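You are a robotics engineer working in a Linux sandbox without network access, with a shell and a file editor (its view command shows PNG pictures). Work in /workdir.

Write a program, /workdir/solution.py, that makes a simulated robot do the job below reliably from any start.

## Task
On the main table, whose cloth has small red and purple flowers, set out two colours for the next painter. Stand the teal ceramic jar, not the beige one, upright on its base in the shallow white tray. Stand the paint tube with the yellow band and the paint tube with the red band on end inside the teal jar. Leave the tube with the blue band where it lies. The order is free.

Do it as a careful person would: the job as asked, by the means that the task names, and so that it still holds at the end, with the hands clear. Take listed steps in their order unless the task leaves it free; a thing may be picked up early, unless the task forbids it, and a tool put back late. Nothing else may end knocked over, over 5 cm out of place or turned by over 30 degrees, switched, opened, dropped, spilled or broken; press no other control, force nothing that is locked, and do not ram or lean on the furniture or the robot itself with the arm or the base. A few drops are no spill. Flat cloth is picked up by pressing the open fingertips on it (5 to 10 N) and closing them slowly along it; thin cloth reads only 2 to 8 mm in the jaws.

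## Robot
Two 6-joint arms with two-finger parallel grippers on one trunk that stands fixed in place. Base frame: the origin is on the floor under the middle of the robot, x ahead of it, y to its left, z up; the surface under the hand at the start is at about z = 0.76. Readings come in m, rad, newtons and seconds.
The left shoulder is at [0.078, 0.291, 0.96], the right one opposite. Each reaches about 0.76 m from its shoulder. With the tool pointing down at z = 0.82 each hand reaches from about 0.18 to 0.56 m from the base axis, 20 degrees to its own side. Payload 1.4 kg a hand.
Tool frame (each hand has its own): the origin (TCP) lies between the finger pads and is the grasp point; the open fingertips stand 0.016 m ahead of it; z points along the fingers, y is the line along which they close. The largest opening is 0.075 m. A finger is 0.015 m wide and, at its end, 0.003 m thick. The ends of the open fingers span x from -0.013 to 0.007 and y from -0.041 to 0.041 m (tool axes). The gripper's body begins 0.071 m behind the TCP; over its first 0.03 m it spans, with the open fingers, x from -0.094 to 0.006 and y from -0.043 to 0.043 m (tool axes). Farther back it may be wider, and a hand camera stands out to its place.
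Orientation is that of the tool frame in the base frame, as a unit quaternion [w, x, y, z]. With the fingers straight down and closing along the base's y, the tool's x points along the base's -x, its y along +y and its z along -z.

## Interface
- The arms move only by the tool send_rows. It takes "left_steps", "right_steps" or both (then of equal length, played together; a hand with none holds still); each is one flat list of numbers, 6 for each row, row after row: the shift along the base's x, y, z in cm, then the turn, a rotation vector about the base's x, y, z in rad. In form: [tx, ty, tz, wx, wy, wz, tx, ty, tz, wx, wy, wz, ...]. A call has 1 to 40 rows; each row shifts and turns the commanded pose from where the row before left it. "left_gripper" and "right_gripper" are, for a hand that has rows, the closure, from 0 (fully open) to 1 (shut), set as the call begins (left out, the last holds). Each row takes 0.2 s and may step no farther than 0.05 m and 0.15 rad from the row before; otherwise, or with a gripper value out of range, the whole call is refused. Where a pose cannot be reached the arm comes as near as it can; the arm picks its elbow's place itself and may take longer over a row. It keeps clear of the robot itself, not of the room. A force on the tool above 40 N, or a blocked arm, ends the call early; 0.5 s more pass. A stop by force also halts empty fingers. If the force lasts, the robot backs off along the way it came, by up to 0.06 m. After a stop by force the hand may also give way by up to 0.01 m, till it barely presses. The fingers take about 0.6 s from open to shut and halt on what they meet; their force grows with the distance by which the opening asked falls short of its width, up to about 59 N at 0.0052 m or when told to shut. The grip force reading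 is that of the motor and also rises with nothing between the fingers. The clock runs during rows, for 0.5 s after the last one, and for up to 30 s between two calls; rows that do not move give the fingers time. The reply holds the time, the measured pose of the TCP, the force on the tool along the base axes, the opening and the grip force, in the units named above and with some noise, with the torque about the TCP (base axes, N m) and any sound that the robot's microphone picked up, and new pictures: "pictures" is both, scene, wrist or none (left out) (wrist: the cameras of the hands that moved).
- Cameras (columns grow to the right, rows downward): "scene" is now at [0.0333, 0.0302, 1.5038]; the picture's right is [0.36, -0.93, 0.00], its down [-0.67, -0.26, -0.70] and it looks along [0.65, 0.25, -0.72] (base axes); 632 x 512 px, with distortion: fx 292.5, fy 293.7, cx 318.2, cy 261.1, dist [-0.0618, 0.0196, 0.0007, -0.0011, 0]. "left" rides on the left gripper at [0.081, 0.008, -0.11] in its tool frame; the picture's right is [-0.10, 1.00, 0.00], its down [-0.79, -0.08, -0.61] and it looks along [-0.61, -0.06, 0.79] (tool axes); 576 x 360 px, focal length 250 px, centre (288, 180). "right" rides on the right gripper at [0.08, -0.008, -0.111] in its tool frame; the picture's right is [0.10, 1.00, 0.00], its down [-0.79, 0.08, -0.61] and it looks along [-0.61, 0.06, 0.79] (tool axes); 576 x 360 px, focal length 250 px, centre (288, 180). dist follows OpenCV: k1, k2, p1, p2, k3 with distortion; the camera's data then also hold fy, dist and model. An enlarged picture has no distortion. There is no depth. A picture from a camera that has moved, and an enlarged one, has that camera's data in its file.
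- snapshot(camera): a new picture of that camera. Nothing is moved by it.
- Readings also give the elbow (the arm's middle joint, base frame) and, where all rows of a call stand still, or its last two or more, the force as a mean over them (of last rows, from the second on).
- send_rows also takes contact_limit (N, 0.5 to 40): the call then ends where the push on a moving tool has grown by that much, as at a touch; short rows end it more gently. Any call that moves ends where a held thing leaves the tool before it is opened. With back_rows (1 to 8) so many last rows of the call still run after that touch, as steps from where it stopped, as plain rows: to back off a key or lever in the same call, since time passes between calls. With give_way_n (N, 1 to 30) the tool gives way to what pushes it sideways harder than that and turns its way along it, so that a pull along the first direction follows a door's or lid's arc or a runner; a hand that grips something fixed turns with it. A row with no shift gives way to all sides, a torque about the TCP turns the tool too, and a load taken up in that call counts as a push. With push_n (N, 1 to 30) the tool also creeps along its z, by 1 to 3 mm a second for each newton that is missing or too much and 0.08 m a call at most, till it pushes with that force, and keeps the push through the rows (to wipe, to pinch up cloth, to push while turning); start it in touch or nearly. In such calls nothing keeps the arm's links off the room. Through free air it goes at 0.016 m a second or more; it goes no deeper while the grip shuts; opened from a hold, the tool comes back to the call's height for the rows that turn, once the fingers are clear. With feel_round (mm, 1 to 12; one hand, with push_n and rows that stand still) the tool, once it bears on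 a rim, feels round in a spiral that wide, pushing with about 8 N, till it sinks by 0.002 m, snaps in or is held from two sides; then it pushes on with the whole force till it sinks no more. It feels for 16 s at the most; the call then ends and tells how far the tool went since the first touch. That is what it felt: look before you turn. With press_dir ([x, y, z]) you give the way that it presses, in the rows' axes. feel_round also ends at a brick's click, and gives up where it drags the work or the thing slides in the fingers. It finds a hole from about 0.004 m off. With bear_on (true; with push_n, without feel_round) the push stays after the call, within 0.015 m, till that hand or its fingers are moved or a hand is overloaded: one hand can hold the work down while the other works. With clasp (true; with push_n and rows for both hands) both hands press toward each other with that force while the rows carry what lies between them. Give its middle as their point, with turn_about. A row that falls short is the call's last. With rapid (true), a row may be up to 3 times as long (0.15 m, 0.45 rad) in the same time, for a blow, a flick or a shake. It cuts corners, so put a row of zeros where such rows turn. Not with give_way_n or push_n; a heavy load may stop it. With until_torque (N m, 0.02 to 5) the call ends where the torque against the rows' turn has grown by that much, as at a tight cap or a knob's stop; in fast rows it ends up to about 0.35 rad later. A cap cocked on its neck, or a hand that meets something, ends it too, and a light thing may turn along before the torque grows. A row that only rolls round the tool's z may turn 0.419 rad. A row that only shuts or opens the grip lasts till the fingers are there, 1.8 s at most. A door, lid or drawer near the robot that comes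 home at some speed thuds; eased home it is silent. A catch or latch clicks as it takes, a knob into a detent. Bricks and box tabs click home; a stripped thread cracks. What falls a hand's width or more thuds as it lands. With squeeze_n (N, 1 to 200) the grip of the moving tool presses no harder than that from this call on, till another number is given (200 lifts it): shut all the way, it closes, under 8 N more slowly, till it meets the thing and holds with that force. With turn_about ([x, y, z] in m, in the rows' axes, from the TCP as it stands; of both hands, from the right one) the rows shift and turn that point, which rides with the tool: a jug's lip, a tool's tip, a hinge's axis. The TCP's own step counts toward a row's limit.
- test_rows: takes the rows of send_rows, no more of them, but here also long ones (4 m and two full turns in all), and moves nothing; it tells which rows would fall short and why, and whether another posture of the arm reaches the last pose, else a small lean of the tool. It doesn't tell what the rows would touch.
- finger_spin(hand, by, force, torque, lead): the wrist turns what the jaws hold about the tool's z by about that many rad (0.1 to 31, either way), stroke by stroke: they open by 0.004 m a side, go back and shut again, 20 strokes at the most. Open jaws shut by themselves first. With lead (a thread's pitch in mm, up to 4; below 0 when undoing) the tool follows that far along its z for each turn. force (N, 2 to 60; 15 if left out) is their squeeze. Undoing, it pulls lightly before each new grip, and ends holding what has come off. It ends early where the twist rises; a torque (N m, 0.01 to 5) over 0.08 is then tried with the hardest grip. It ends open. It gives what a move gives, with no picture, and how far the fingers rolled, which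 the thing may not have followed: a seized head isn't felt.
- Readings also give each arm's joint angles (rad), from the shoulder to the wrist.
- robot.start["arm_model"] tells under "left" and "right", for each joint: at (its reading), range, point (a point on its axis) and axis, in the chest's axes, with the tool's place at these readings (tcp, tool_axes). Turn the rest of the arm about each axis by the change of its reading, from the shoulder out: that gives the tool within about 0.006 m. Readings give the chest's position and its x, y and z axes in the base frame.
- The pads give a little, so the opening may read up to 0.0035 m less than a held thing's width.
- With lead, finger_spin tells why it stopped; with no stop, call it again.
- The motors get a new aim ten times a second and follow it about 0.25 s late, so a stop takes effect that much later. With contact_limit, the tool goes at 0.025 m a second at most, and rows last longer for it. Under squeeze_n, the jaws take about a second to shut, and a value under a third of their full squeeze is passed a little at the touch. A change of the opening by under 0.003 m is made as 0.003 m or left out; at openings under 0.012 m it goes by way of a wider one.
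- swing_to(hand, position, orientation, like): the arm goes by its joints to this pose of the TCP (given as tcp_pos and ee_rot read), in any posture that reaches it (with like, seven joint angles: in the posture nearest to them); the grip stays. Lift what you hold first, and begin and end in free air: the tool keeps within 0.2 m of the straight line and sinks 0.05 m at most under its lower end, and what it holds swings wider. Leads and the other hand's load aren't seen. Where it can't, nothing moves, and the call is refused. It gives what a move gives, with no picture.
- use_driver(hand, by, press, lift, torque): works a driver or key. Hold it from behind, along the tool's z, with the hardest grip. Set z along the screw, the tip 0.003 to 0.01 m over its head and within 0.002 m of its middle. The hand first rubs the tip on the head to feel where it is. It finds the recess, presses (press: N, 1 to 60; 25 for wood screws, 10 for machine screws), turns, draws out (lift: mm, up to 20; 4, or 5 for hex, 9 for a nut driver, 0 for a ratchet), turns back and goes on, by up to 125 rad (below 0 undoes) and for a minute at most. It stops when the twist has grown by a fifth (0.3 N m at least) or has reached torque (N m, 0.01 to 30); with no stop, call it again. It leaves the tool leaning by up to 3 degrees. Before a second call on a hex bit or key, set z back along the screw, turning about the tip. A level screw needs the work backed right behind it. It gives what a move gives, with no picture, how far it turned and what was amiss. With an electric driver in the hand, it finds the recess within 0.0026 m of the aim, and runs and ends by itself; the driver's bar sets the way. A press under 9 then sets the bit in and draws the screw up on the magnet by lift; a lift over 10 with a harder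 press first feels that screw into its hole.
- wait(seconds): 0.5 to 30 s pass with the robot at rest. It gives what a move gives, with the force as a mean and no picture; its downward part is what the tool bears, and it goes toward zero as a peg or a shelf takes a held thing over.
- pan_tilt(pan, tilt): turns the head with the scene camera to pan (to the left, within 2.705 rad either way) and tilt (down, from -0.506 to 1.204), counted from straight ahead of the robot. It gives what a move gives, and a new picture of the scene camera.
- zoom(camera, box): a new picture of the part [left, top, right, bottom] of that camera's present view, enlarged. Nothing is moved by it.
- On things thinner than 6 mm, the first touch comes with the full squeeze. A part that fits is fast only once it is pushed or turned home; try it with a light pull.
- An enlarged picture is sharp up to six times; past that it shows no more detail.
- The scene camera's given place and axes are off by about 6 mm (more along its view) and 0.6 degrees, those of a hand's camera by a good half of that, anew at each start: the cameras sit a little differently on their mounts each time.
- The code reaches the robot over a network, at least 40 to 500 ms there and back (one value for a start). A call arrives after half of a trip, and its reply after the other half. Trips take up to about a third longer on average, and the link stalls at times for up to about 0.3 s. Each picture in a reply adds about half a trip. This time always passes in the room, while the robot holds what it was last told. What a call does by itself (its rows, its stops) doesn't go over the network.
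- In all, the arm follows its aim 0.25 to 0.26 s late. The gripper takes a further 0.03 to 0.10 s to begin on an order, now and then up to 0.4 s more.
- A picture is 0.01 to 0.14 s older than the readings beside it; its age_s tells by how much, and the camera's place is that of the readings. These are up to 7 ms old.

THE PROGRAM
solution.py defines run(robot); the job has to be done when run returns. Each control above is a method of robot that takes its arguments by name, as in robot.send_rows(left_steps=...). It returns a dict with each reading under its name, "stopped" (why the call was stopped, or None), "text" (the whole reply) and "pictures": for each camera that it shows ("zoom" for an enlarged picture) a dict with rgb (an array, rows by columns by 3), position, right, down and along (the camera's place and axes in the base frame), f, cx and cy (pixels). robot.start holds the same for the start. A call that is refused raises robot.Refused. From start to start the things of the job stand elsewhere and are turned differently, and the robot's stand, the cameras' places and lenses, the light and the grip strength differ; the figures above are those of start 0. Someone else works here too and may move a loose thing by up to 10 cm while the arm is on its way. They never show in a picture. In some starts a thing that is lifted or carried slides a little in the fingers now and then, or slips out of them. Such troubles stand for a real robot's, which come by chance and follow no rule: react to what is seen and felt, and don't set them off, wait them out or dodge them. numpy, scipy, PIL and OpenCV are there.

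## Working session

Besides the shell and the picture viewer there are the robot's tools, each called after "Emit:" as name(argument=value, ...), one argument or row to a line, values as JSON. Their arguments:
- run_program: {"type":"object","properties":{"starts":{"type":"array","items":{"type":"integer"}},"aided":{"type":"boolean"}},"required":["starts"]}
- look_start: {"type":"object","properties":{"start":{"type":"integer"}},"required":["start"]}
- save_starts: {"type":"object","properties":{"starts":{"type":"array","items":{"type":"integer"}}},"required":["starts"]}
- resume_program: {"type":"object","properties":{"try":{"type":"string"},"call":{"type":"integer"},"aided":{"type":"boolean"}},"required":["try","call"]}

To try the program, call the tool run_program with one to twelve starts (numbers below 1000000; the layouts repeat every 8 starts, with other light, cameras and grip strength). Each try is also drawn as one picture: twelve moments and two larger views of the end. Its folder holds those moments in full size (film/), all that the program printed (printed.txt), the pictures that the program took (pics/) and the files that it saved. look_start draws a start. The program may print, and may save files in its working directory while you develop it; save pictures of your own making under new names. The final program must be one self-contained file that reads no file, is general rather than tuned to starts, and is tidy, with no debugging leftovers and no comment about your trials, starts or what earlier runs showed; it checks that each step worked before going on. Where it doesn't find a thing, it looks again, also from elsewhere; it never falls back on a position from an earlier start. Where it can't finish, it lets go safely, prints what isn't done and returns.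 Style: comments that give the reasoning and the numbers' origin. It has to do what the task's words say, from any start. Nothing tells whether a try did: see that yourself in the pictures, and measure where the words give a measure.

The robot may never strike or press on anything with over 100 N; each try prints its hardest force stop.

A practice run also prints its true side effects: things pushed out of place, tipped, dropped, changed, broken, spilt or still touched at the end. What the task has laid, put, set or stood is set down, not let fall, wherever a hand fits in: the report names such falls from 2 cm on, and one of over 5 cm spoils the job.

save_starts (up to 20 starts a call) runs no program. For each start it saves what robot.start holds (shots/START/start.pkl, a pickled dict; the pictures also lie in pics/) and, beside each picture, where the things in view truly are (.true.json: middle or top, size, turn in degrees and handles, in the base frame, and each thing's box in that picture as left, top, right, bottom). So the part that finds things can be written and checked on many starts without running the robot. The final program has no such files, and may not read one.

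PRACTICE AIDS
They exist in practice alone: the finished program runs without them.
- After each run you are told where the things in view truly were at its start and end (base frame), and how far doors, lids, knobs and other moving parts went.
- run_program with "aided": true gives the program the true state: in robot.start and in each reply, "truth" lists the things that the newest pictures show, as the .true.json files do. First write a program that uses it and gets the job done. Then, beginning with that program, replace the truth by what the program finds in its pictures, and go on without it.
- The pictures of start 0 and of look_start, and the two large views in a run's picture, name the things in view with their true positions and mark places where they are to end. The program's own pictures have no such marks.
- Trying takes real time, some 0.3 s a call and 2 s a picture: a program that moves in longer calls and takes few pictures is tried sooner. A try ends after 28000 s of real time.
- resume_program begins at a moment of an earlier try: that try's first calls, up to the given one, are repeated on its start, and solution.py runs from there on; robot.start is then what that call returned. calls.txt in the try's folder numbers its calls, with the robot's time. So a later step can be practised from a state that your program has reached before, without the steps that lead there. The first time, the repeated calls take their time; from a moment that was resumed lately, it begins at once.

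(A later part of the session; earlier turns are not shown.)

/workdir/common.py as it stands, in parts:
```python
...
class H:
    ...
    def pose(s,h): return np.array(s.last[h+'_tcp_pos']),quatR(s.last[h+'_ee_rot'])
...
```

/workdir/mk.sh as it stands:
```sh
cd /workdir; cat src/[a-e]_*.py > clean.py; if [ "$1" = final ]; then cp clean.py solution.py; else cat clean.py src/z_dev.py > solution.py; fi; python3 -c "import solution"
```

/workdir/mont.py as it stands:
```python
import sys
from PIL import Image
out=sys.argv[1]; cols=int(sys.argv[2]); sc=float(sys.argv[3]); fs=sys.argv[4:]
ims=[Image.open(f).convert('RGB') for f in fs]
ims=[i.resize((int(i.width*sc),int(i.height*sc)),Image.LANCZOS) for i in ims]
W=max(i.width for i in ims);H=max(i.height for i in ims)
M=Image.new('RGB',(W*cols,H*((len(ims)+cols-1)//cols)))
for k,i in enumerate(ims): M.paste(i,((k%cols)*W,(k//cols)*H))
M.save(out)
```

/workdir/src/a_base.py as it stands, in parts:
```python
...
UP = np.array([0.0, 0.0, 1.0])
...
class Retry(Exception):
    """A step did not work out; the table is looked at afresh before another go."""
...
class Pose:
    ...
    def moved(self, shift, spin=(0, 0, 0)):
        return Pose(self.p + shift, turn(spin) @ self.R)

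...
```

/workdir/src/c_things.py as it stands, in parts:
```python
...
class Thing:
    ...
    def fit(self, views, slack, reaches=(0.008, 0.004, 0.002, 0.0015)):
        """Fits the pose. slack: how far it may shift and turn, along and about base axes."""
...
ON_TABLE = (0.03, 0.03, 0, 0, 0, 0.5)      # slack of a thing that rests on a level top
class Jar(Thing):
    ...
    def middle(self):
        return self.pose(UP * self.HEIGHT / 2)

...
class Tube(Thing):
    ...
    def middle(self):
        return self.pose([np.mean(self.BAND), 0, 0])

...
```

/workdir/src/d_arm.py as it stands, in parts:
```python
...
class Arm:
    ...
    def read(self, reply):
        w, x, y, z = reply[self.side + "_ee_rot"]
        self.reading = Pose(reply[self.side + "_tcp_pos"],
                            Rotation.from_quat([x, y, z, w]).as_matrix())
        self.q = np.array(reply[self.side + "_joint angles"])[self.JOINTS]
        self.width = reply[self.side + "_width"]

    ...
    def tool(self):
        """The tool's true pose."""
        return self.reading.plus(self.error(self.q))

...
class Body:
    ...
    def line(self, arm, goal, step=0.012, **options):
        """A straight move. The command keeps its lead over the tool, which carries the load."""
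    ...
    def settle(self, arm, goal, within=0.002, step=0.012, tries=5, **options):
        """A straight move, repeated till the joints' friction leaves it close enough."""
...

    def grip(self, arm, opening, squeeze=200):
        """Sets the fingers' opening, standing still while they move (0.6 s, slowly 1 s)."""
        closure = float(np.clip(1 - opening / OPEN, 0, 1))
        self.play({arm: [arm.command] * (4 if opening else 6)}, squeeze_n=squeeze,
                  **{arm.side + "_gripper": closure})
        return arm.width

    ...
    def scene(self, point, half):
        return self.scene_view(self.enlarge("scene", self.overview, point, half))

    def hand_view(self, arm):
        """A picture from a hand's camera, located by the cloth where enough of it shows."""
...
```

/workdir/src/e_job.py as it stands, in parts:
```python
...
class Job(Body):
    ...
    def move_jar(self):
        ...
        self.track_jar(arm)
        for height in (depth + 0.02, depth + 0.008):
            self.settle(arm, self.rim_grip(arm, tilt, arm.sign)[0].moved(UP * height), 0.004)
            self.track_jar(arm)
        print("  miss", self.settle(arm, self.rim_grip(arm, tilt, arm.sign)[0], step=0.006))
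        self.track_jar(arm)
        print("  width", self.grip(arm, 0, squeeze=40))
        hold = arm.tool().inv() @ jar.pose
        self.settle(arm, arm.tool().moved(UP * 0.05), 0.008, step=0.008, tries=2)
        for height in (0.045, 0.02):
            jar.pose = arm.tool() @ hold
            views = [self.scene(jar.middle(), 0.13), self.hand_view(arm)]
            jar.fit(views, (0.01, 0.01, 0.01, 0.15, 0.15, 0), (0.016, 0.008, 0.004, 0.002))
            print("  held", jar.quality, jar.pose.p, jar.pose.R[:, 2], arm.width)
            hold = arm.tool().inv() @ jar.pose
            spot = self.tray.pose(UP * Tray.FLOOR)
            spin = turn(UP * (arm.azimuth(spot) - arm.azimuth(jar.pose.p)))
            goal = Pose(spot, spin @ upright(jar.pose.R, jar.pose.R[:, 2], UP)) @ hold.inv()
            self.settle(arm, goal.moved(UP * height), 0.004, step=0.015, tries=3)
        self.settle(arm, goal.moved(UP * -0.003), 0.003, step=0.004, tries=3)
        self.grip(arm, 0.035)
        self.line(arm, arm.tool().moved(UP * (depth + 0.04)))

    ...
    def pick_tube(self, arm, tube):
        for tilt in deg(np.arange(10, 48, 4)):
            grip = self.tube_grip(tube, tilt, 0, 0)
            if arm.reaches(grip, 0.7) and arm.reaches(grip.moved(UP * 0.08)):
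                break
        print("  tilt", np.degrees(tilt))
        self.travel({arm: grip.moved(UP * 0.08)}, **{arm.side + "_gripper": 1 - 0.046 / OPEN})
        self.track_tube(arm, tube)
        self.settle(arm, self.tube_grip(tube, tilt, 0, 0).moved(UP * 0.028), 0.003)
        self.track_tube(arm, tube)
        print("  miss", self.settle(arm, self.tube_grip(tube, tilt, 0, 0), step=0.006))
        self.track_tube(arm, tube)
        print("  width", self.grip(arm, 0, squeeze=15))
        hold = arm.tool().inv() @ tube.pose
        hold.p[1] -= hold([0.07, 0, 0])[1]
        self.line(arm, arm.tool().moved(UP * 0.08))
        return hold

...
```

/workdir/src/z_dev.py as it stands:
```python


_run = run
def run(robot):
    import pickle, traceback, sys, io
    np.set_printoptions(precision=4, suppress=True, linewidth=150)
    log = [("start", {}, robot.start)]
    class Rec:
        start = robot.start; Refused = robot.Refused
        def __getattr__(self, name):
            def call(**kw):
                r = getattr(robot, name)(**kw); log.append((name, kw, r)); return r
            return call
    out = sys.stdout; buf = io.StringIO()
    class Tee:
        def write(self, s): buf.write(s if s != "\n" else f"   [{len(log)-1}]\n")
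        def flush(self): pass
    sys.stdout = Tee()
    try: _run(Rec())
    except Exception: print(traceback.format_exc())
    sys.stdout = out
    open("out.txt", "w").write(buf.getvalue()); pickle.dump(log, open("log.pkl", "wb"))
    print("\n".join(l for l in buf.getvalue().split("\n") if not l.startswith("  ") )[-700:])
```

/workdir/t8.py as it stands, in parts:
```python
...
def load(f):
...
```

View /workdir/runs/007_start1/film.png

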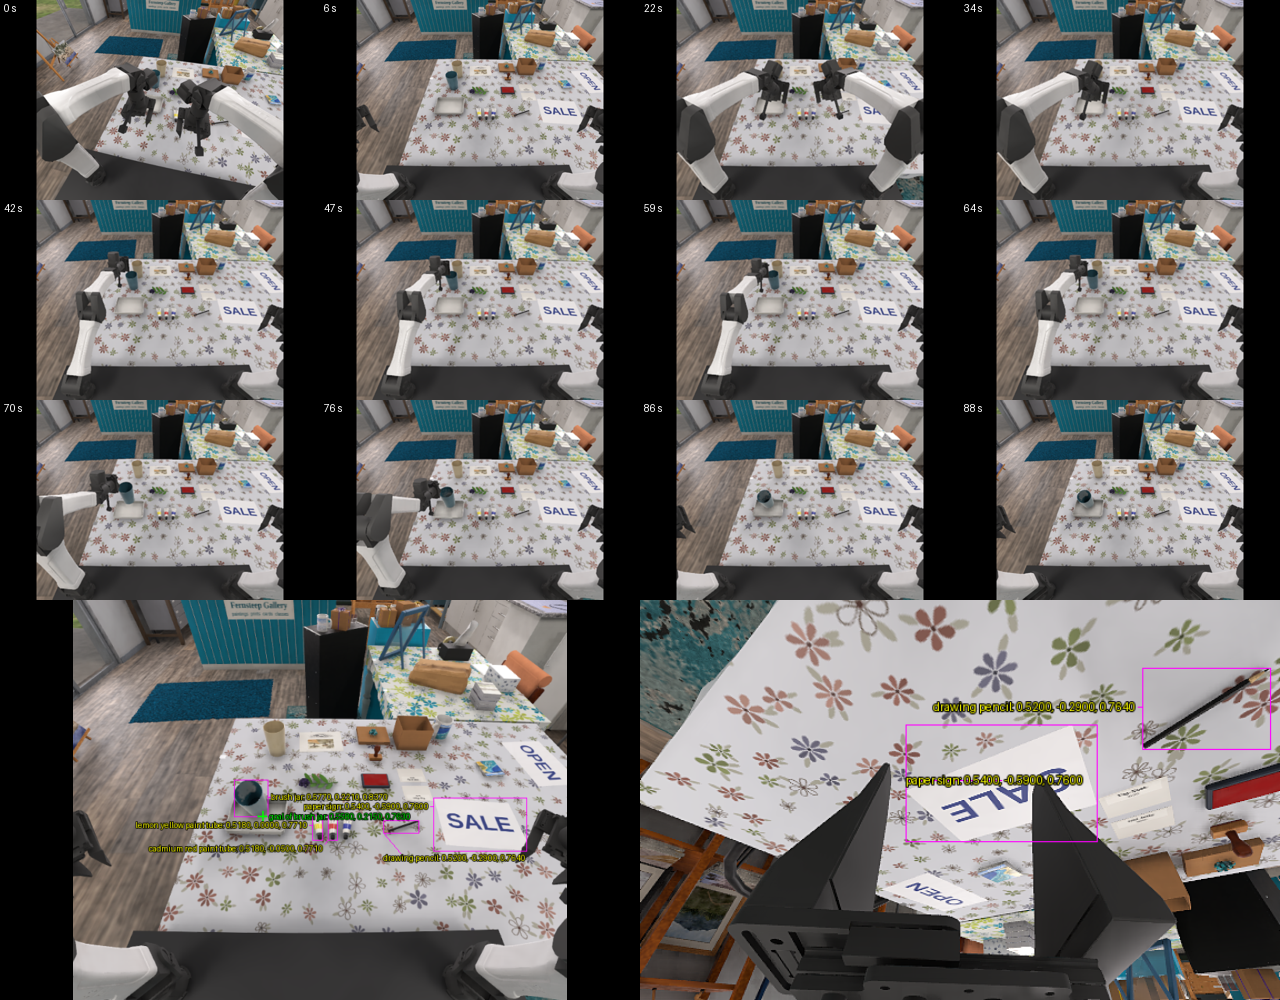

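```bash
cd /workdir && python3 mont.py tmp/m1.png 3 0.8 runs/007_start1/pics/{031_left,038_left,043_zoom,044_left,050_zoom,051_left,061_zoom}.png && cat runs/007_start1/calls.txt | cut -c1-150 | tail -30; cat runs/007_start1/printed.txt | tail -20
```

```text
24 48.0 s send_rows
25 49.0 s send_rows
26 49.2 s snapshot
27 51.3 s send_rows
28 52.3 s send_rows
29 53.2 s send_rows
30 54.2 s send_rows
31 55.5 s send_rows
32 55.7 s snapshot
33 59.1 s send_rows
34 61.4 s send_rows
35 63.5 s send_rows
36 63.8 s zoom
37 64.2 s snapshot
38 67.8 s send_rows
39 68.9 s send_rows
40 69.8 s send_rows
41 70.1 s zoom
42 70.5 s snapshot
43 72.1 s send_rows
44 74.1 s send_rows
45 75.7 s send_rows
46 77.2 s send_rows
47 79.2 s send_rows
48 81.0 s send_rows
49 85.8 s send_rows
50 86.0 s zoom
51 86.4 s zoom
52 86.8 s zoom
53 87.2 s zoom
Traceback (most recent call last):
AttributeError: 'NoneType' object has no attribute 'p'
```

View /workdir/tmp/m1.png

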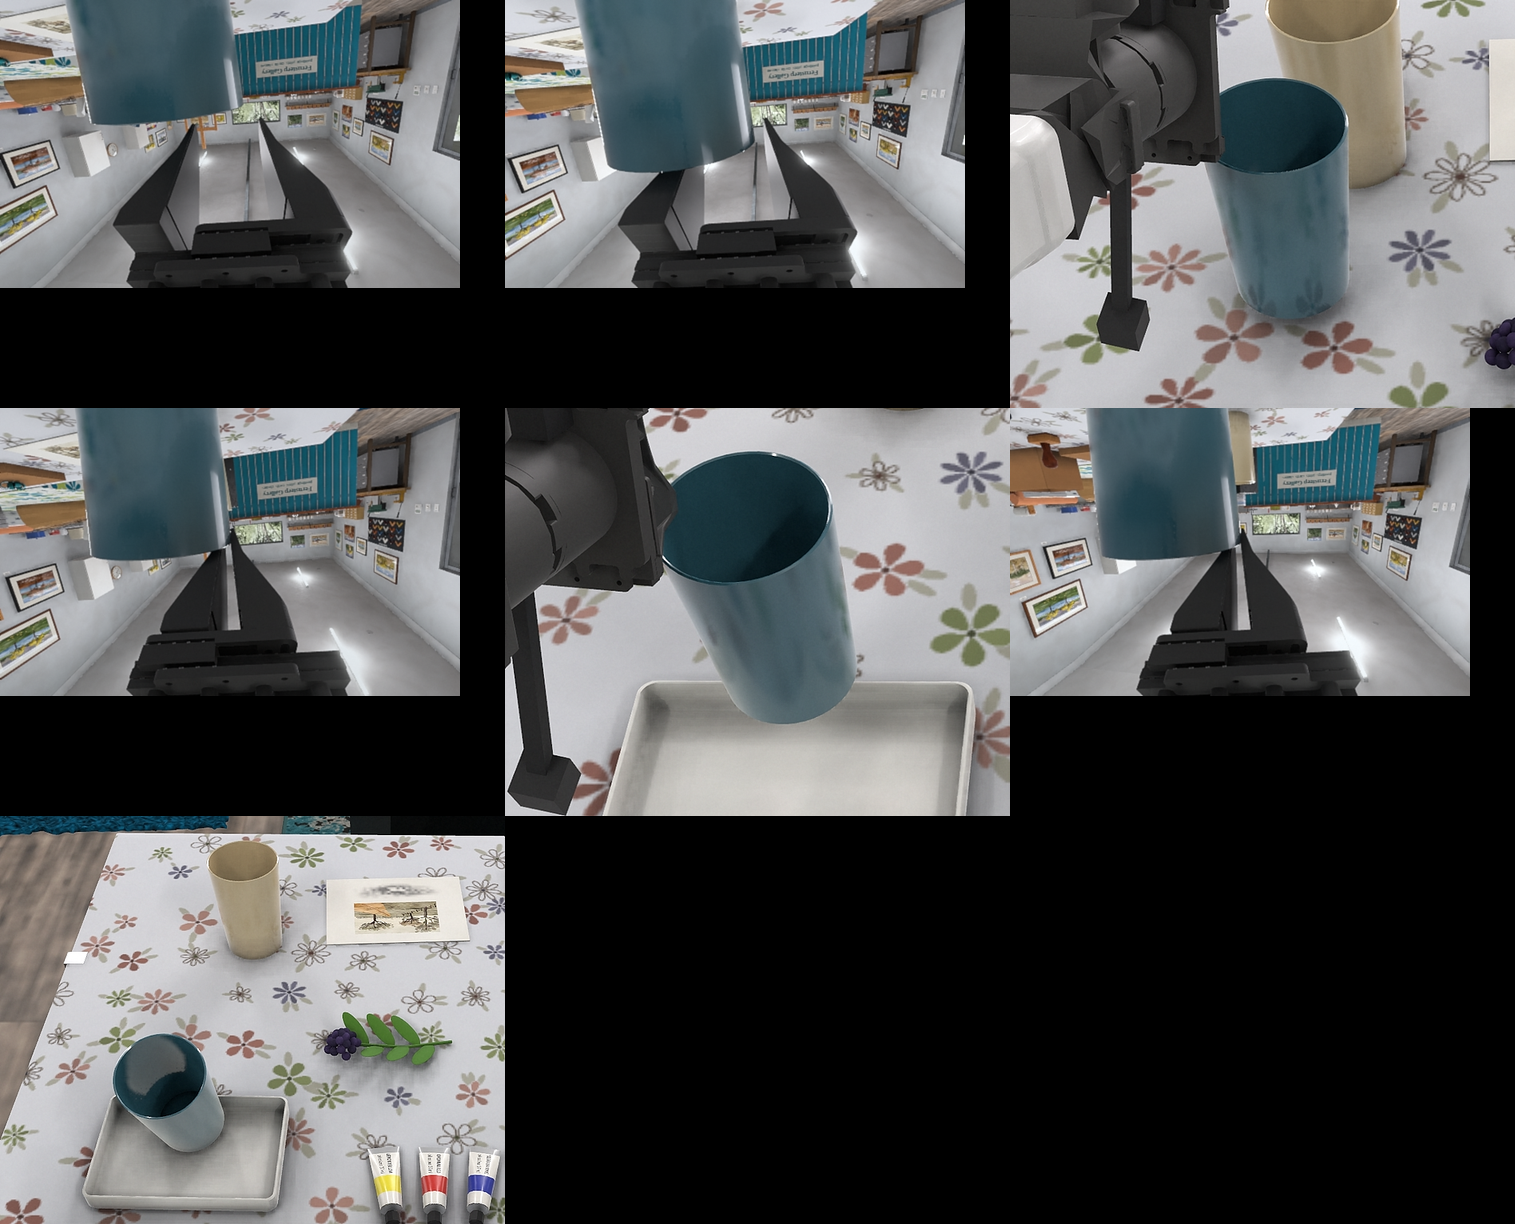

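```bash
cd /workdir && python3 - <<'E'
import pickle,numpy as np
np.set_printoptions(precision=4,suppress=True,linewidth=170)
L=pickle.load(open('runs/007_start1/log.pkl','rb'))
for i,(n,k,r) in enumerate(L):
    if i>=27:
        tr={t['name']:t for t in r.get('truth',[])}
        print(i,n,np.array(r['left_tcp_pos']) if 'left_tcp_pos' in r else '',r.get('left_force'),r.get('left_width'),r.get('stopped'),[ (tr[k].get('centre'),tr[k].get('tilt')) for k in ('brush jar','paint tray') if k in tr])
print([t for t in L[-1][2]['truth']][:3] if L[-1][2].get('truth') else L[50][2]['truth'][:3])
E
```

```text
27 send_rows [0.7928 0.241  0.8856] [1.3, 0.1, 0.5] 0.0451 None [([0.926, 0.185, 0.825], 0), ([0.58, 0.21, 0.772], 0)]
28 send_rows [0.7929 0.2411 0.8795] [5.3, -0.6, -1.8] 0.0451 None [([0.926, 0.185, 0.825], 0), ([0.58, 0.21, 0.772], 0)]
29 send_rows [0.793  0.2413 0.8833] [-3.3, 0.0, 2.0] 0.0451 None [([0.926, 0.185, 0.825], 0), ([0.58, 0.21, 0.772], 0)]
30 send_rows [0.7912 0.2422 0.8752] [0.0, 0.2, -0.6] 0.0451 None [([0.926, 0.185, 0.825], 0), ([0.58, 0.21, 0.772], 0)]
31 send_rows [0.7908 0.2408 0.8798] [-7.3, 0.2, 2.3] 0.0451 None [([0.926, 0.185, 0.825], 0), ([0.58, 0.21, 0.772], 0)]
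32 snapshot  None None None [([0.926, 0.185, 0.825], 0), ([0.58, 0.21, 0.772], 0)]
33 send_rows [0.7916 0.2425 0.8866] [-4.6, 0.0, 1.4] 0.005 None [([0.926, 0.185, 0.825], 0), ([0.58, 0.21, 0.772], 0)]
34 send_rows [0.7758 0.2444 0.8833] [8.7, -0.6, -4.3] 0.0045 None [([0.926, 0.185, 0.825], 0), ([0.58, 0.21, 0.772], 0)]
35 send_rows [0.7794 0.2448 0.913 ] [10.5, -0.7, -6.4] 0.0045 None [([0.926, 0.185, 0.825], 0), ([0.58, 0.21, 0.772], 0)]
36 zoom  None None None [([0.926, 0.185, 0.825], 0), ([0.58, 0.21, 0.772], 0)]
37 snapshot  None None None [([0.926, 0.185, 0.825], 0), ([0.58, 0.21, 0.772], 0)]
38 send_rows [0.5868 0.2502 0.9585] [8.3, -1.1, -4.8] 0.0045 None [([0.926, 0.185, 0.825], 0), ([0.545, 0.21, 0.772], 0)]
39 send_rows [0.5888 0.251  0.959 ] [2.9, -0.5, -0.8] 0.0045 None [([0.926, 0.185, 0.825], 0), ([0.545, 0.21, 0.772], 0)]
40 send_rows [0.5876 0.2521 0.952 ] [-3.7, 0.2, -1.2] 0.0045 None [([0.926, 0.185, 0.825], 0), ([0.545, 0.21, 0.772], 0)]
41 zoom  None None None [([0.926, 0.185, 0.825], 0), ([0.545, 0.21, 0.772], 0)]
42 snapshot  None None None [([0.926, 0.185, 0.825], 0), ([0.545, 0.21, 0.772], 0)]
43 send_rows [0.5797 0.2535 0.916 ] [-0.5, -0.2, 0.3] 0.0045 None [([0.926, 0.185, 0.825], 0), ([0.545, 0.21, 0.772], 0)]
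44 send_rows [0.5863 0.2528 0.9092] [2.5, 0.5, 0.5] 0.0045 None [([0.926, 0.185, 0.825], 0), ([0.546, 0.21, 0.772], 0)]
45 send_rows [0.5871 0.2543 0.9078] [-1.4, 0.3, 1.6] 0.0045 None [([0.926, 0.185, 0.825], 0), ([0.547, 0.21, 0.772], 0)]
46 send_rows [0.5868 0.253  0.9076] [-4.1, -0.2, 1.1] 0.0045 None [([0.926, 0.185, 0.825], 0), ([0.547, 0.21, 0.772], 0)]
47 send_rows [0.5865 0.251  0.9071] [-3.8, 0.2, 1.1] 0.0353 None [([0.926, 0.185, 0.825], 0), ([0.558, 0.215, 0.772], 0)]
48 send_rows [0.5859 0.2514 0.9478] [2.4, -0.8, -2.5] 0.0353 None [([0.926, 0.185, 0.825], 0), ([0.558, 0.215, 0.772], 0)]
49 send_rows [0.2568 0.465  1.0033] [0.2, 0.1, -1.2] 0.0353 None [(None, None)]
50 zoom  None None None [(None, None)]
51 zoom  None None None [(None, None)]
52 zoom  None None None [(None, None)]
53 zoom  None None None [(None, None)]
[{'name': 'brush jar', 'centre': [0.577, 0.221, 0.837], 'size': [0.09, 0.088, 0.13], 'yaw': 85.0, 'tilt': 19, 'foot_top_z': [0.761, 0.914]}, {'name': 'white paint tray', 'top': [0.558, 0.215, 0.763], 'size': [0.18, 0.12], 'yaw': 89.0}, {'name': 'lemon yellow paint tube', 'centre': [0.518, 0.0, 0.771], 'size': [0.104, 0.035, 0.023], 'yaw': -174.0, 'tilt': 0, 'foot_top_z': [0.76, 0.783]}]
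```

```bash
cd /workdir && python3 - <<'E'
import re
s=open('src/d_arm.py').read()
s=s.replace('''    def grip(self, arm, opening, squeeze=200):''','''    def rise(self, arm, height, step=0.012):
        """Lifts till the hand has truly risen: a load and friction swallow up to 5 cm."""
        start = arm.tool()
        for _ in range(5):
            left = start.p[2] + height - arm.tool().p[2]
            if left < 0.008:
                return
            self.line(arm, arm.tool().moved(UP * (left + 0.005)), step)
        raise Retry("the hand does not rise")

    def grip(self, arm, opening, squeeze=200):''')
open('src/d_arm.py','w').write(s)
s=open('src/e_job.py').read()
s=s.replace('''        self.settle(arm, arm.tool().moved(UP * 0.05), 0.008, step=0.008, tries=2)
        for height in (0.045, 0.02):
            jar.pose = arm.tool() @ hold
            views = [self.scene(jar.middle(), 0.13), self.hand_view(arm)]
''','''        self.rise(arm, 0.07)
        for height in (0.06, 0.03):
            jar.pose = arm.tool() @ hold
            views = [self.scene(jar.middle(), 0.16), self.hand_view(arm)]
            if height < 0.05:
                print("  tray", self.tray.fit(views[:1], ON_TABLE), self.tray.pose.p)
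''')
s=s.replace('''        self.settle(arm, goal.moved(UP * -0.003), 0.003, step=0.004, tries=3)
        self.grip(arm, 0.035)
        self.line(arm, arm.tool().moved(UP * (depth + 0.04)))''','''        self.line(arm, goal.moved(UP * -0.004), 0.005)
        for _ in range(4):
            before = arm.tool().p[2]
            self.line(arm, arm.tool().moved(UP * -0.008), 0.004)
            print("  down", arm.tool().p[2] - goal.p[2])
            if before - arm.tool().p[2] < 0.002 and arm.tool().p[2] < goal.p[2] + 0.008:
                break
        self.grip(arm, 0.03)
        self.rise(arm, depth + 0.04)''')
s=s.replace("self.line(arm, arm.tool().moved(UP * 0.08))\n        return hold","self.rise(arm, 0.08)\n        return hold")
open('src/e_job.py','w').write(s)
E
bash mk.sh
```

```text
(no output)
```

Emit:
run_program(
  starts=[1],
  aided=true,
)

```text
start 1: the program ran to its end; ended at 171 s after 102 calls; force stops 0; side effects: table tube broken; picture: runs/008_start1/film.png
truly, at the start (base frame, m): brush jar middle [0.78, 0.21, 0.825], turned 90.0 degrees; white paint tray top [0.58, 0.21, 0.763], turned 90.0 degrees; lemon yellow paint tube middle [0.518, 0.0, 0.771], turned -174.0 degrees; brush jar top [0.78, 0.21, 0.764], turned 90.0 degrees; cadmium red paint tube middle [0.518, -0.05, 0.771], turned 178.0 degrees; ultramarine paint tube middle [0.518, -0.099, 0.771], turned 170.0 degrees; paint tray middle [0.58, 0.21, 0.772], turned 90.0 degrees; drawing pencil middle [0.52, -0.29, 0.764], turned 110.0 degrees
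truly, at the end (base frame, m): brush jar middle [0.581, 0.21, 0.829], turned 70.0 degrees; lemon yellow paint tube middle [0.595, 0.228, 0.82], turned -49.0 degrees; cadmium red paint tube middle [0.518, -0.05, 0.771], turned 178.0 degrees; paint tray middle [0.58, 0.21, 0.772], turned 90.0 degrees; silk flower sprig middle [0.72, 0.0, 0.78], turned 100.0 degrees; brush jar middle [0.926, 0.185, 0.825], turned 90.0 degrees; ultramarine paint tube middle [0.518, -0.099, 0.771], turned 170.0 degrees; paper sign middle [0.54, -0.59, 0.76], its own corners [[0.658, -0.451, 0.76], [0.449, -0.433, 0.76], [0.423, -0.729, 0.76], [0.632, -0.747, 0.76]], 100% lying open; drawing pencil middle [0.52, -0.29, 0.764], turned 110.0 degrees
Traceback (most recent call last):
<run_path>.Retry: the hand was stopped on its way
```

```bash
cd /workdir && cat runs/008_start1/out.txt; ls runs/008_start1/pics | grep png | tr '\n' ' '; cat runs/008_start1/printed.txt
```

```text
  mount left [[7.2, 7.4, -13.4]]   [14]
  mount right [[-0.2, -2.1, 5.7], [-0.0, -2.2, 5.7]]   [14]
  scene [-0.56 -0.39] 1.0165 4   [14]
  teal jar [0.7653 0.2142 0.8255] 0.93   [14]
  white tray [0.5683 0.2129 0.7725] 0.97   [14]
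  yellow tube [0.5038 0.0046 0.7688] 0.97   [14]
  red tube [ 0.5042 -0.044   0.7688] 0.97   [14]
  blue tube [ 0.5047 -0.0928  0.7688] 0.95   [14]
  tilt 64.0   [15]
  jar seen 0.89 [10.9  1.4 -5. ]   [17]
  jar seen 0.65 [-7.4  0.1  6.5]   [23]
  jar seen 0.83 [ 2.   0.6 -3. ]   [27]
  miss 0.0014167403308084888   [30]
  jar seen 0.87 [-0.4 -0.2 -2.2]   [31]
  width 0.0059   [32]
  held 0.6269430051813472 [0.7274 0.2331 0.8311] [-0.012  -0.0904  0.9958] 0.0056   [36]
  tray 0.71 [0.5689 0.2132 0.76  ]   [41]
  held 0.7382198952879581 [0.5607 0.2133 0.8256] [0.0353 0.0066 0.9994] 0.0056   [41]
  down -0.006524084438907396   [44]
  [0.5846 0.2181 0.76  ] 0.5913978494623656   [51]
  tilt 18.0   [51]
  tube seen 0.89 [0.2 0.1 0. ] True   [54]
  tube seen 0.85 [0.6 0.1 0. ] True   [58]
  miss 0.0014712975317306613   [59]
  tube seen 0.67 [-0.1 -0.3  0. ] True   [61]
  width 0.0232   [62]
  reach True True   [64]
  in air 0.64 [2.  2.5 0.7] [1.7 5.4 3.5] True   [69]
  in air 0.62 [-1.9  1.5 -0.2] [-1.8 -2.8  0.6] True   [74]
  miss 0.0017616982642297723   [79]
  width 0.0039 0.0238   [80]
  width 0.0034   [83]
  in air 0.8 [-1.8 -1.4 -1.2] [ 3.1 -0.7  0.4] True   [86]
  in air 0.77 [ 4.6 -0.1 -0.7] [-1.5  1.9  0.9] True   [91]
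  miss 0.0018642031272063796   [95]
  miss 0.0026462159069339697   [97]
  miss 0.002964856029075103   [100]
  the move ended early: stopped in row 3 (left hand): the held thing left the tool; the commanded pose is now the measured one   [102]
Traceback (most recent call last):
  File "solution.py", line 1129, in run
    try: _run(Rec())
         ~~~~^^^^^^^
  File "solution.py", line 1110, in run
    Job(robot).work()
    ~~~~~~~~~~~~~~~^^
  File "solution.py", line 1099, in work
    self.insert(self.arms[0], tube, hold, side)
    ~~~~~~~~~~~^^^^^^^^^^^^^^^^^^^^^^^^^^^^^^^^
  File "solution.py", line 1076, in insert
    print("  miss", self.settle(arm, goal.moved(UP * height), 0.003, step=0.008))
                    ~~~~~~~~~~~^^^^^^^^^^^^^^^^^^^^^^^^^^^^^^^^^^^^^^^^^^^^^^^^^
  File "solution.py", line 743, in settle
    raise Retry("the hand was stopped on its way")
<run_path>.Retry: the hand was stopped on its way
   [102]
000_left.png 000_right.png 000_scene.png 002_scene.png 003_zoom.png 004_zoom.png 005_zoom.png 006_zoom.png 010_left.png 011_right.png 015_left.png 016_right.png 020_left.png 028_left.png 032_left.png 037_left.png 042_zoom.png 044_left.png 049_zoom.png 050_left.png 059_zoom.png 060_zoom.png 061_zoom.png 062_zoom.png 065_right.png 066_zoom.png 069_right.png 070_zoom.png 073_right.png 074_zoom.png 082_left.png 083_zoom.png 084_zoom.png 088_left.png 089_zoom.png 090_zoom.png 103_left.png 104_zoom.png 105_zoom.png 108_left.png 110_zoom.png 111_zoom.png 116_left.png 118_left.png 122_left.png Traceback (most recent call last):
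<run_path>.Retry: the hand was stopped on its way
```

View /workdir/runs/008_start1/film.png

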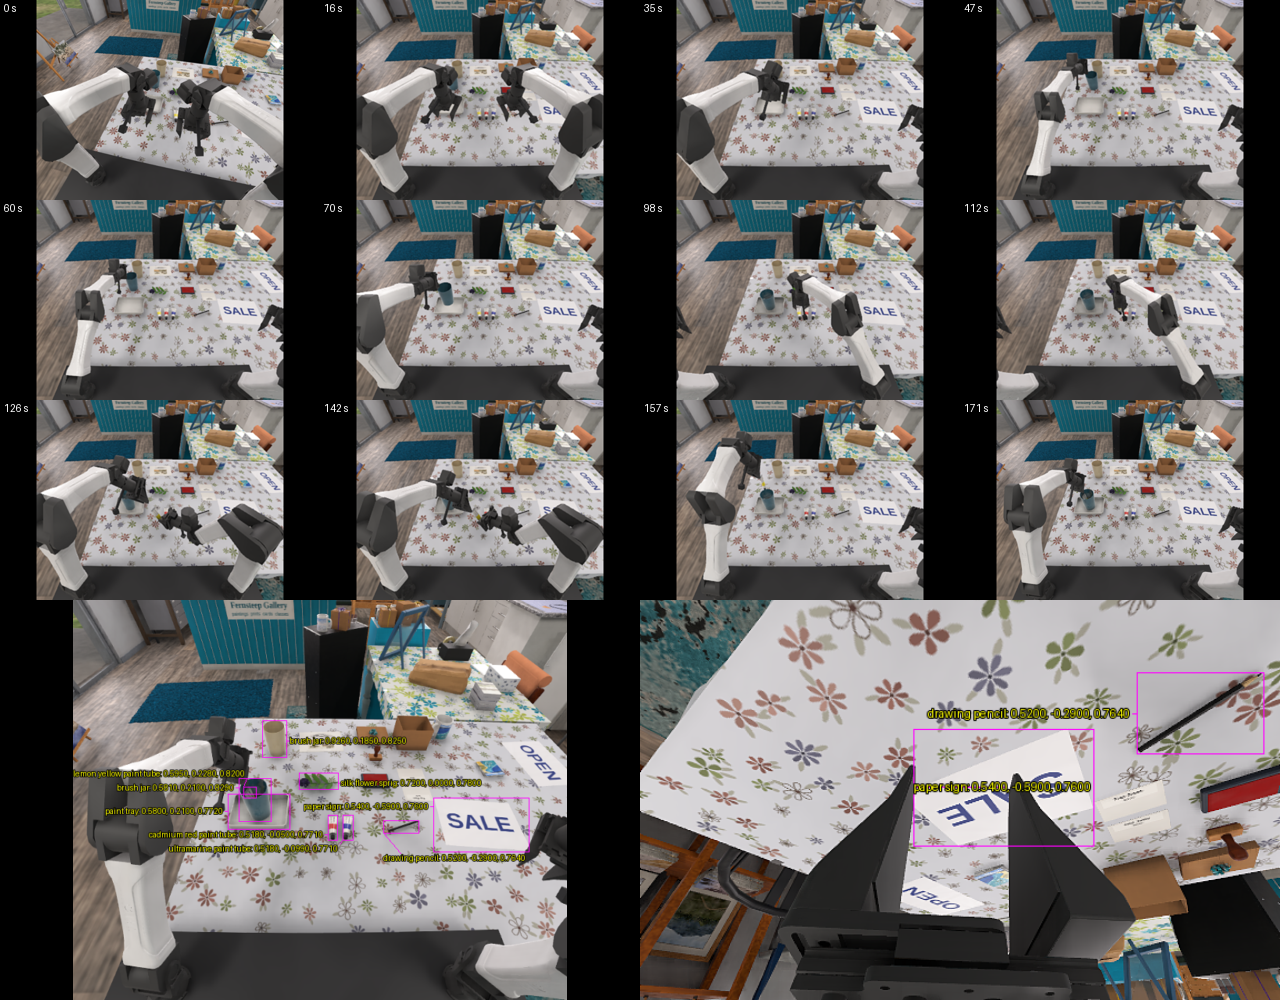

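```bash
cd /workdir && python3 mont.py tmp/m2.png 4 0.65 runs/008_start1/pics/{074_zoom,082_left,083_zoom,084_zoom,088_left,089_zoom,090_zoom,103_left,104_zoom,105_zoom,108_left,110_zoom,116_left,118_left,122_left,015_left}.png; python3 - <<'E'
import pickle,numpy as np
np.set_printoptions(precision=4,suppress=True,linewidth=170)
L=pickle.load(open('runs/008_start1/log.pkl','rb'))
for i,(n,k,r) in enumerate(L):
    if (i in (32,33,34) or i>=61) and n=='send_rows':
        tr={t['name']:t for t in r.get('truth',[])}
        print(i,np.array(r['left_tcp_pos']),r.get('left_force'),r.get('left_width'),r['left_finger_force'],'R',r['right_width'],r['right_finger_force'],[ (tr[k].get('centre'),tr[k].get('tilt')) for k in ('lemon yellow paint tube',) if k in tr])
print(L[62][2]['text'][:1500]); print(L[-1][2]['text'][:1500])
E
```

```text
32 [0.7753 0.2564 0.8829] [-3.9, 0.3, 0.3] 0.0059 50.4 R 0.075 0.0 [([0.518, 0.0, 0.771], 0)]
33 [0.751  0.2613 0.8876] [5.9, -0.2, -7.5] 0.0056 47.7 R 0.075 0.1 [([0.518, 0.0, 0.771], 0)]
34 [0.7421 0.2623 0.958 ] [8.7, -1.3, -2.1] 0.0056 48.4 R 0.075 0.0 [([0.518, 0.0, 0.771], 0)]
62 [0.2508 0.4688 1.0149] [0.2, 0.4, -1.0] 0.0305 0.1 R 0.0232 13.0 [([0.518, -0.001, 0.772], 0)]
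63 [0.2508 0.4688 1.0149] [0.5, 0.2, -0.7] 0.0305 0.2 R 0.0232 13.3 [([0.514, -0.003, 0.837], 2)]
64 [0.2508 0.4688 1.015 ] [0.5, 0.0, -0.9] 0.0305 0.0 R 0.0232 12.8 [([0.513, -0.004, 0.854], 2)]
65 [0.2508 0.4689 1.0151] [0.8, -0.5, -1.1] 0.0305 0.1 R 0.0232 13.0 [([0.412, 0.005, 0.9], 56)]
66 [0.4332 0.0777 1.0013] [-3.1, 1.9, -2.3] 0.0364 0.0 R 0.0232 13.0 [([0.412, 0.005, 0.9], 55)]
70 [0.4301 0.065  0.9652] [0.7, 0.2, 1.8] 0.0364 0.0 R 0.0232 13.0 [([0.412, 0.005, 0.9], 55)]
71 [0.4294 0.0658 0.9622] [-1.7, 1.2, 1.1] 0.0364 0.1 R 0.0232 13.0 [([0.412, 0.005, 0.9], 55)]
75 [0.4153 0.0554 0.9336] [6.7, -0.6, -0.1] 0.0364 0.1 R 0.0232 13.4 [([0.412, 0.005, 0.9], 55)]
76 [0.4154 0.0556 0.9385] [1.5, -0.3, -2.2] 0.0364 0.0 R 0.0232 12.6 [([0.412, 0.005, 0.9], 55)]
77 [0.4157 0.0561 0.9387] [0.3, -0.4, -3.0] 0.0364 0.0 R 0.0232 13.0 [([0.412, 0.005, 0.9], 55)]
78 [0.4163 0.0567 0.94  ] [-1.4, 0.4, -2.0] 0.0364 0.1 R 0.0232 12.6 [([0.412, 0.005, 0.9], 55)]
79 [0.4162 0.0566 0.9404] [-0.8, -0.6, -2.8] 0.0364 0.1 R 0.0232 12.8 [([0.412, 0.005, 0.9], 55)]
80 [0.417  0.0546 0.945 ] [0.7, -0.1, -0.2] 0.0039 21.2 R 0.0238 14.0 [([0.412, 0.004, 0.901], 56)]
81 [0.417  0.0547 0.9449] [1.6, -0.5, -1.3] 0.0034 18.8 R 0.0498 0.0 [([0.412, 0.005, 0.896], 59)]
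82 [0.417  0.0547 0.945 ] [0.4, -0.8, -1.5] 0.0034 18.6 R 0.0498 0.0 [([0.412, 0.005, 0.896], 59)]
83 [0.417  0.0547 0.945 ] [1.4, -0.6, -1.3] 0.0034 18.8 R 0.0498 0.1 [([0.412, 0.005, 0.896], 59)]
87 [0.4162 0.0548 0.9992] [0.1, -0.5, -4.5] 0.0034 18.8 R 0.0498 0.0 [([0.411, 0.006, 0.949], 59)]
88 [0.5818 0.2334 1.0267] [-5.2, 1.2, -1.4] 0.0034 18.4 R 0.0498 0.0 [([0.605, 0.218, 0.968], 93)]
92 [0.5827 0.2368 1.0062] [-3.1, -0.3, -2.7] 0.0034 18.5 R 0.0498 0.0 [([0.595, 0.225, 0.93], 93)]
93 [0.5801 0.2374 1.0051] [0.4, -0.5, -3.3] 0.0034 18.4 R 0.0498 0.0 [([0.601, 0.224, 0.945], 93)]
94 [0.5788 0.2369 1.0156] [0.5, 0.4, -1.7] 0.0034 18.8 R 0.0498 0.1 [([0.601, 0.224, 0.956], 93)]
95 [0.5791 0.2374 1.0134] [4.1, -0.6, 1.9] 0.0034 18.9 R 0.0498 0.1 [([0.601, 0.224, 0.953], 93)]
97 [0.581  0.2362 0.9552] [6.9, -1.1, 1.4] 0.0034 19.0 R 0.0498 0.1 [([0.602, 0.224, 0.895], 93)]
99 [0.5791 0.2348 0.9124] [4.8, -0.9, -0.7] 0.0034 18.8 R 0.0498 0.1 [([0.6, 0.221, 0.853], 93)]
100 [0.5793 0.2343 0.912 ] [-0.2, -0.4, -0.1] 0.0034 18.8 R 0.0498 0.0 [([0.6, 0.221, 0.852], 93)]
102 [0.5877 0.2349 0.9061] [0.1, 0.4, 0.0] 0.0 0.1 R 0.0498 0.1 [([0.595, 0.228, 0.82], 87)]
t: 109.5
left_tcp_pos: [0.2508, 0.4688, 1.0149]
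left_ee_rot: [0.106, -0.328, 0.939, 0.022]
left_force: [0.2, 0.4, -1.0]
left_mean force: [0.43, -0.28, -1.0]
left_torque: [0.03, -0.05, -0.05]
left_width: 0.0305
left_finger_force: 0.1
left_joint angles: [-0.74, -0.087, 0.0, 1.756, 1.26, 1.529, -0.065]
left_elbow: [0.0579, 0.298, 1.223]
right_tcp_pos: [0.4884, -0.0054, 0.7809]
right_ee_rot: [0.136, -0.061, 0.989, 0.01]
right_force: [-2.2, -1.4, 1.3]
right_mean force: [-4.25, -3.3, 0.79]
right_torque: [-0.02, 0.03, 0.03]
right_width: 0.0232
right_finger_force: 13.0
right_joint angles: [0.604, 1.086, 0.0, 0.958, 0.85, 1.693, 0.466]
right_elbow: [0.269, -0.1562, 1.0831]
right joints allow a turn about the tool's z of: [1.571, -2.618]
chest position: [-0.0, 0.0001, 0.9598]
chest axes: [[1.0, 0.0, 0.0], [0.0, 1.0, 0.0], [0.0, 0.0, 1.0]]
head pan, tilt: [0.0, 0.902]
t: 171.3
left_tcp_pos: [0.5877, 0.2349, 0.9061]
left_ee_rot: [0.287, 0.083, 0.953, -0.056]
left_force: [0.1, 0.4, 0.0]
left_torque: [-0.04, -0.01, 0.03]
left_width: 0.0
left_finger_force: 0.1
left_joint angles: [0.096, 0.681, 0.0, 1.272, 0.606, 1.468, -0.047]
left_elbow: [0.2451, 0.282, 1.165]
right_tcp_pos: [0.2562, -0.4704, 0.998]
right_ee_rot: [0.102, 0.346, 0.932, -0.026]
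right_force: [0.9, 0.2, 0.2]
right_torque: [0.01, -0.01, 0.02]
right_width: 0.0498
right_finger_force: 0.1
right_joint angles: [-0.73, -0.07, 0.0, 1.806, 1.196, 1.545, -0.016]
right_elbow: [0.0613, -0.3009, 1.223]
left joints allow a turn about the tool's z of: [1.92, -2.094]
chest position: [-0.0, 0.0001, 0.9598]
chest axes: [[1.0, 0.0, 0.0], [0.0, 1.0, 0.0], [0.0, 0.0, 1.0]]
head pan, tilt: [0.0, 0.902]
stopped in row 3 (left hand): the held thing left the tool; the commanded pose is now the measured one
```

View /workdir/tmp/m2.png

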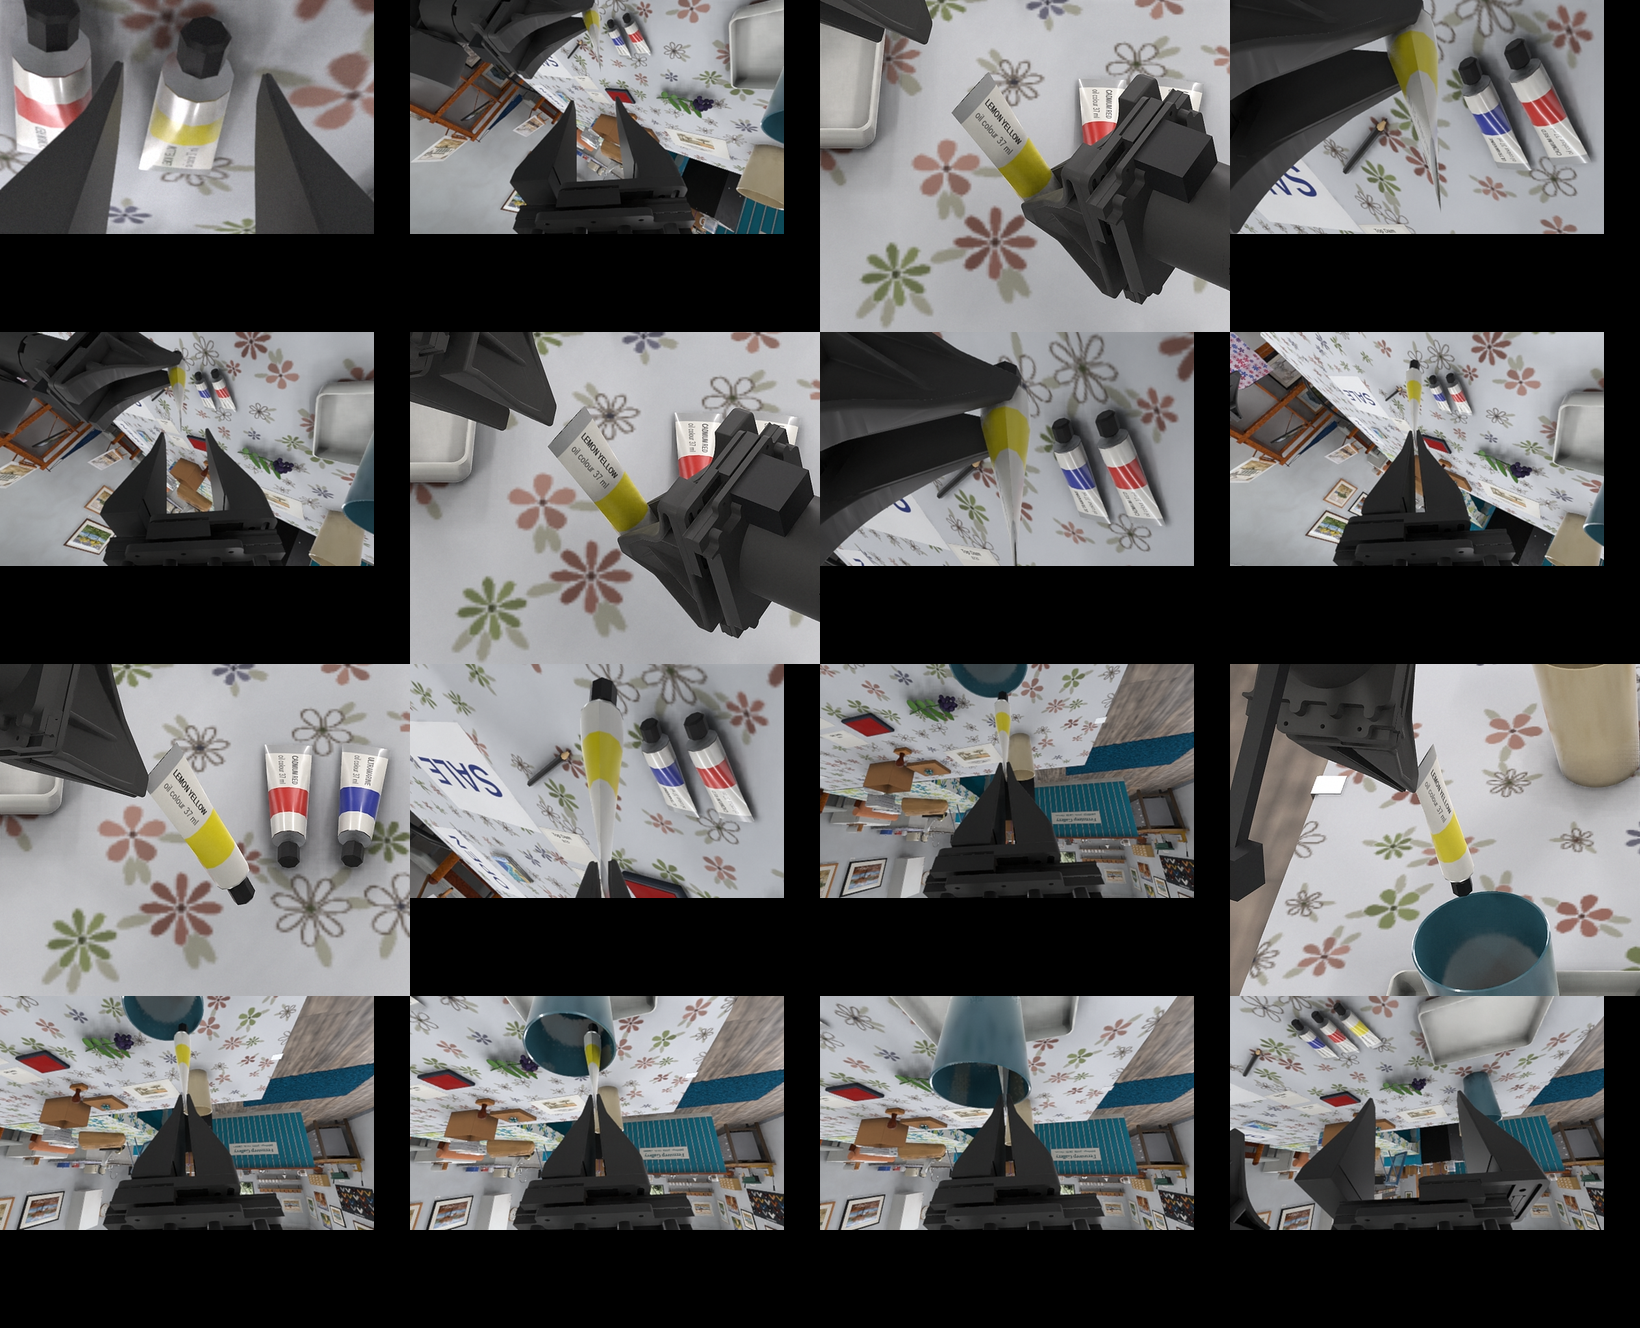

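```bash
cd /workdir && cat > solution.py <<'E'
def run(robot):
    robot.wait(seconds=0.5)
E
```

```text
(no output)
```

Emit:
resume_program(
  try="runs/008_start1",
  call=79,
)

```text
start 1: the program ran to its end; ended at 137 s after 1 calls; force stops 0; side effects: table tube is still touched; picture: runs/009_start1/film.png
truly, at the start (base frame, m): brush jar middle [0.78, 0.21, 0.825], turned 90.0 degrees; white paint tray top [0.58, 0.21, 0.763], turned 90.0 degrees; lemon yellow paint tube middle [0.518, 0.0, 0.771], turned -174.0 degrees; brush jar top [0.78, 0.21, 0.764], turned 90.0 degrees; cadmium red paint tube middle [0.518, -0.05, 0.771], turned 178.0 degrees; ultramarine paint tube middle [0.518, -0.099, 0.771], turned 170.0 degrees; paint tray middle [0.58, 0.21, 0.772], turned 90.0 degrees; drawing pencil middle [0.52, -0.29, 0.764], turned 110.0 degrees
truly, at the end (base frame, m): brush jar middle [0.581, 0.21, 0.829], turned 70.0 degrees; white paint tray top [0.58, 0.21, 0.763], turned 90.0 degrees; lemon yellow paint tube middle [0.412, 0.005, 0.9], turned -126.0 degrees; brush jar top [0.581, 0.21, 0.768], turned 70.0 degrees; cadmium red paint tube middle [0.518, -0.05, 0.771], turned 178.0 degrees; ultramarine paint tube middle [0.518, -0.099, 0.771], turned 170.0 degrees; paint tray middle [0.58, 0.21, 0.772], turned 90.0 degrees; drawing pencil middle [0.52, -0.29, 0.764], turned 110.0 degrees; silk flower sprig middle [0.72, 0.0, 0.78], turned 100.0 degrees; red ink pad middle [0.74, -0.23, 0.767], turned 90.0 degrees
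```

```bash
cd /workdir && cat > solution.py <<'E'
def run(robot):
    z=[0.0]*6
    def g(**k):
        r=robot.send_rows(left_steps=z*k.pop('n',4),**k); print(k,r['t'],r['left_width'],r['left_finger_force'],r['stopped']); return r
    g(left_gripper=1.0,squeeze_n=20,n=6)
E
```

```text
(no output)
```

Emit:
resume_program(
  try="runs/008_start1",
  call=79,
)

```text
start 1: the program ran to its end; ended at 140 s after 1 calls; force stops 0; side effects: table tube broken; table tube is still touched; picture: runs/010_start1/film.png
truly, at the start (base frame, m): brush jar middle [0.78, 0.21, 0.825], turned 90.0 degrees; white paint tray top [0.58, 0.21, 0.763], turned 90.0 degrees; lemon yellow paint tube middle [0.518, 0.0, 0.771], turned -174.0 degrees; brush jar top [0.78, 0.21, 0.764], turned 90.0 degrees; cadmium red paint tube middle [0.518, -0.05, 0.771], turned 178.0 degrees; ultramarine paint tube middle [0.518, -0.099, 0.771], turned 170.0 degrees; paint tray middle [0.58, 0.21, 0.772], turned 90.0 degrees; drawing pencil middle [0.52, -0.29, 0.764], turned 110.0 degrees
truly, at the end (base frame, m): brush jar middle [0.581, 0.21, 0.829], turned 70.0 degrees; lemon yellow paint tube middle [0.412, 0.004, 0.901], turned -126.0 degrees; brush jar top [0.581, 0.21, 0.768], turned 70.0 degrees; cadmium red paint tube middle [0.518, -0.05, 0.771], turned 178.0 degrees; ultramarine paint tube middle [0.518, -0.099, 0.771], turned 170.0 degrees; paint tray middle [0.58, 0.21, 0.772], turned 90.0 degrees; drawing pencil middle [0.52, -0.29, 0.764], turned 110.0 degrees; silk flower sprig middle [0.72, 0.0, 0.78], turned 100.0 degrees; red ink pad middle [0.74, -0.23, 0.767], turned 90.0 degrees
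{'left_gripper': 1.0, 'squeeze_n': 20} 139.9 0.0039 20.9 None
```

```bash
cd /workdir && cat > solution.py <<'E'
def run(robot):
    z=[0.0]*6
    def g(**k):
        r=robot.send_rows(left_steps=z*k.pop('n',4),**k); print(k,r['t'],r['left_width'],r['left_finger_force'],r['stopped']); return r
    g(left_gripper=1-0.012/0.075,squeeze_n=12,n=4)
    g(left_gripper=1-0.008/0.075,squeeze_n=12,n=4)
    g(left_gripper=1-0.005/0.075,squeeze_n=12,n=4)
    g(left_gripper=1-0.004/0.075,squeeze_n=12,n=6)
    g(left_gripper=1-0.003/0.075,squeeze_n=12,n=6)
E
```

```text
(no output)
```

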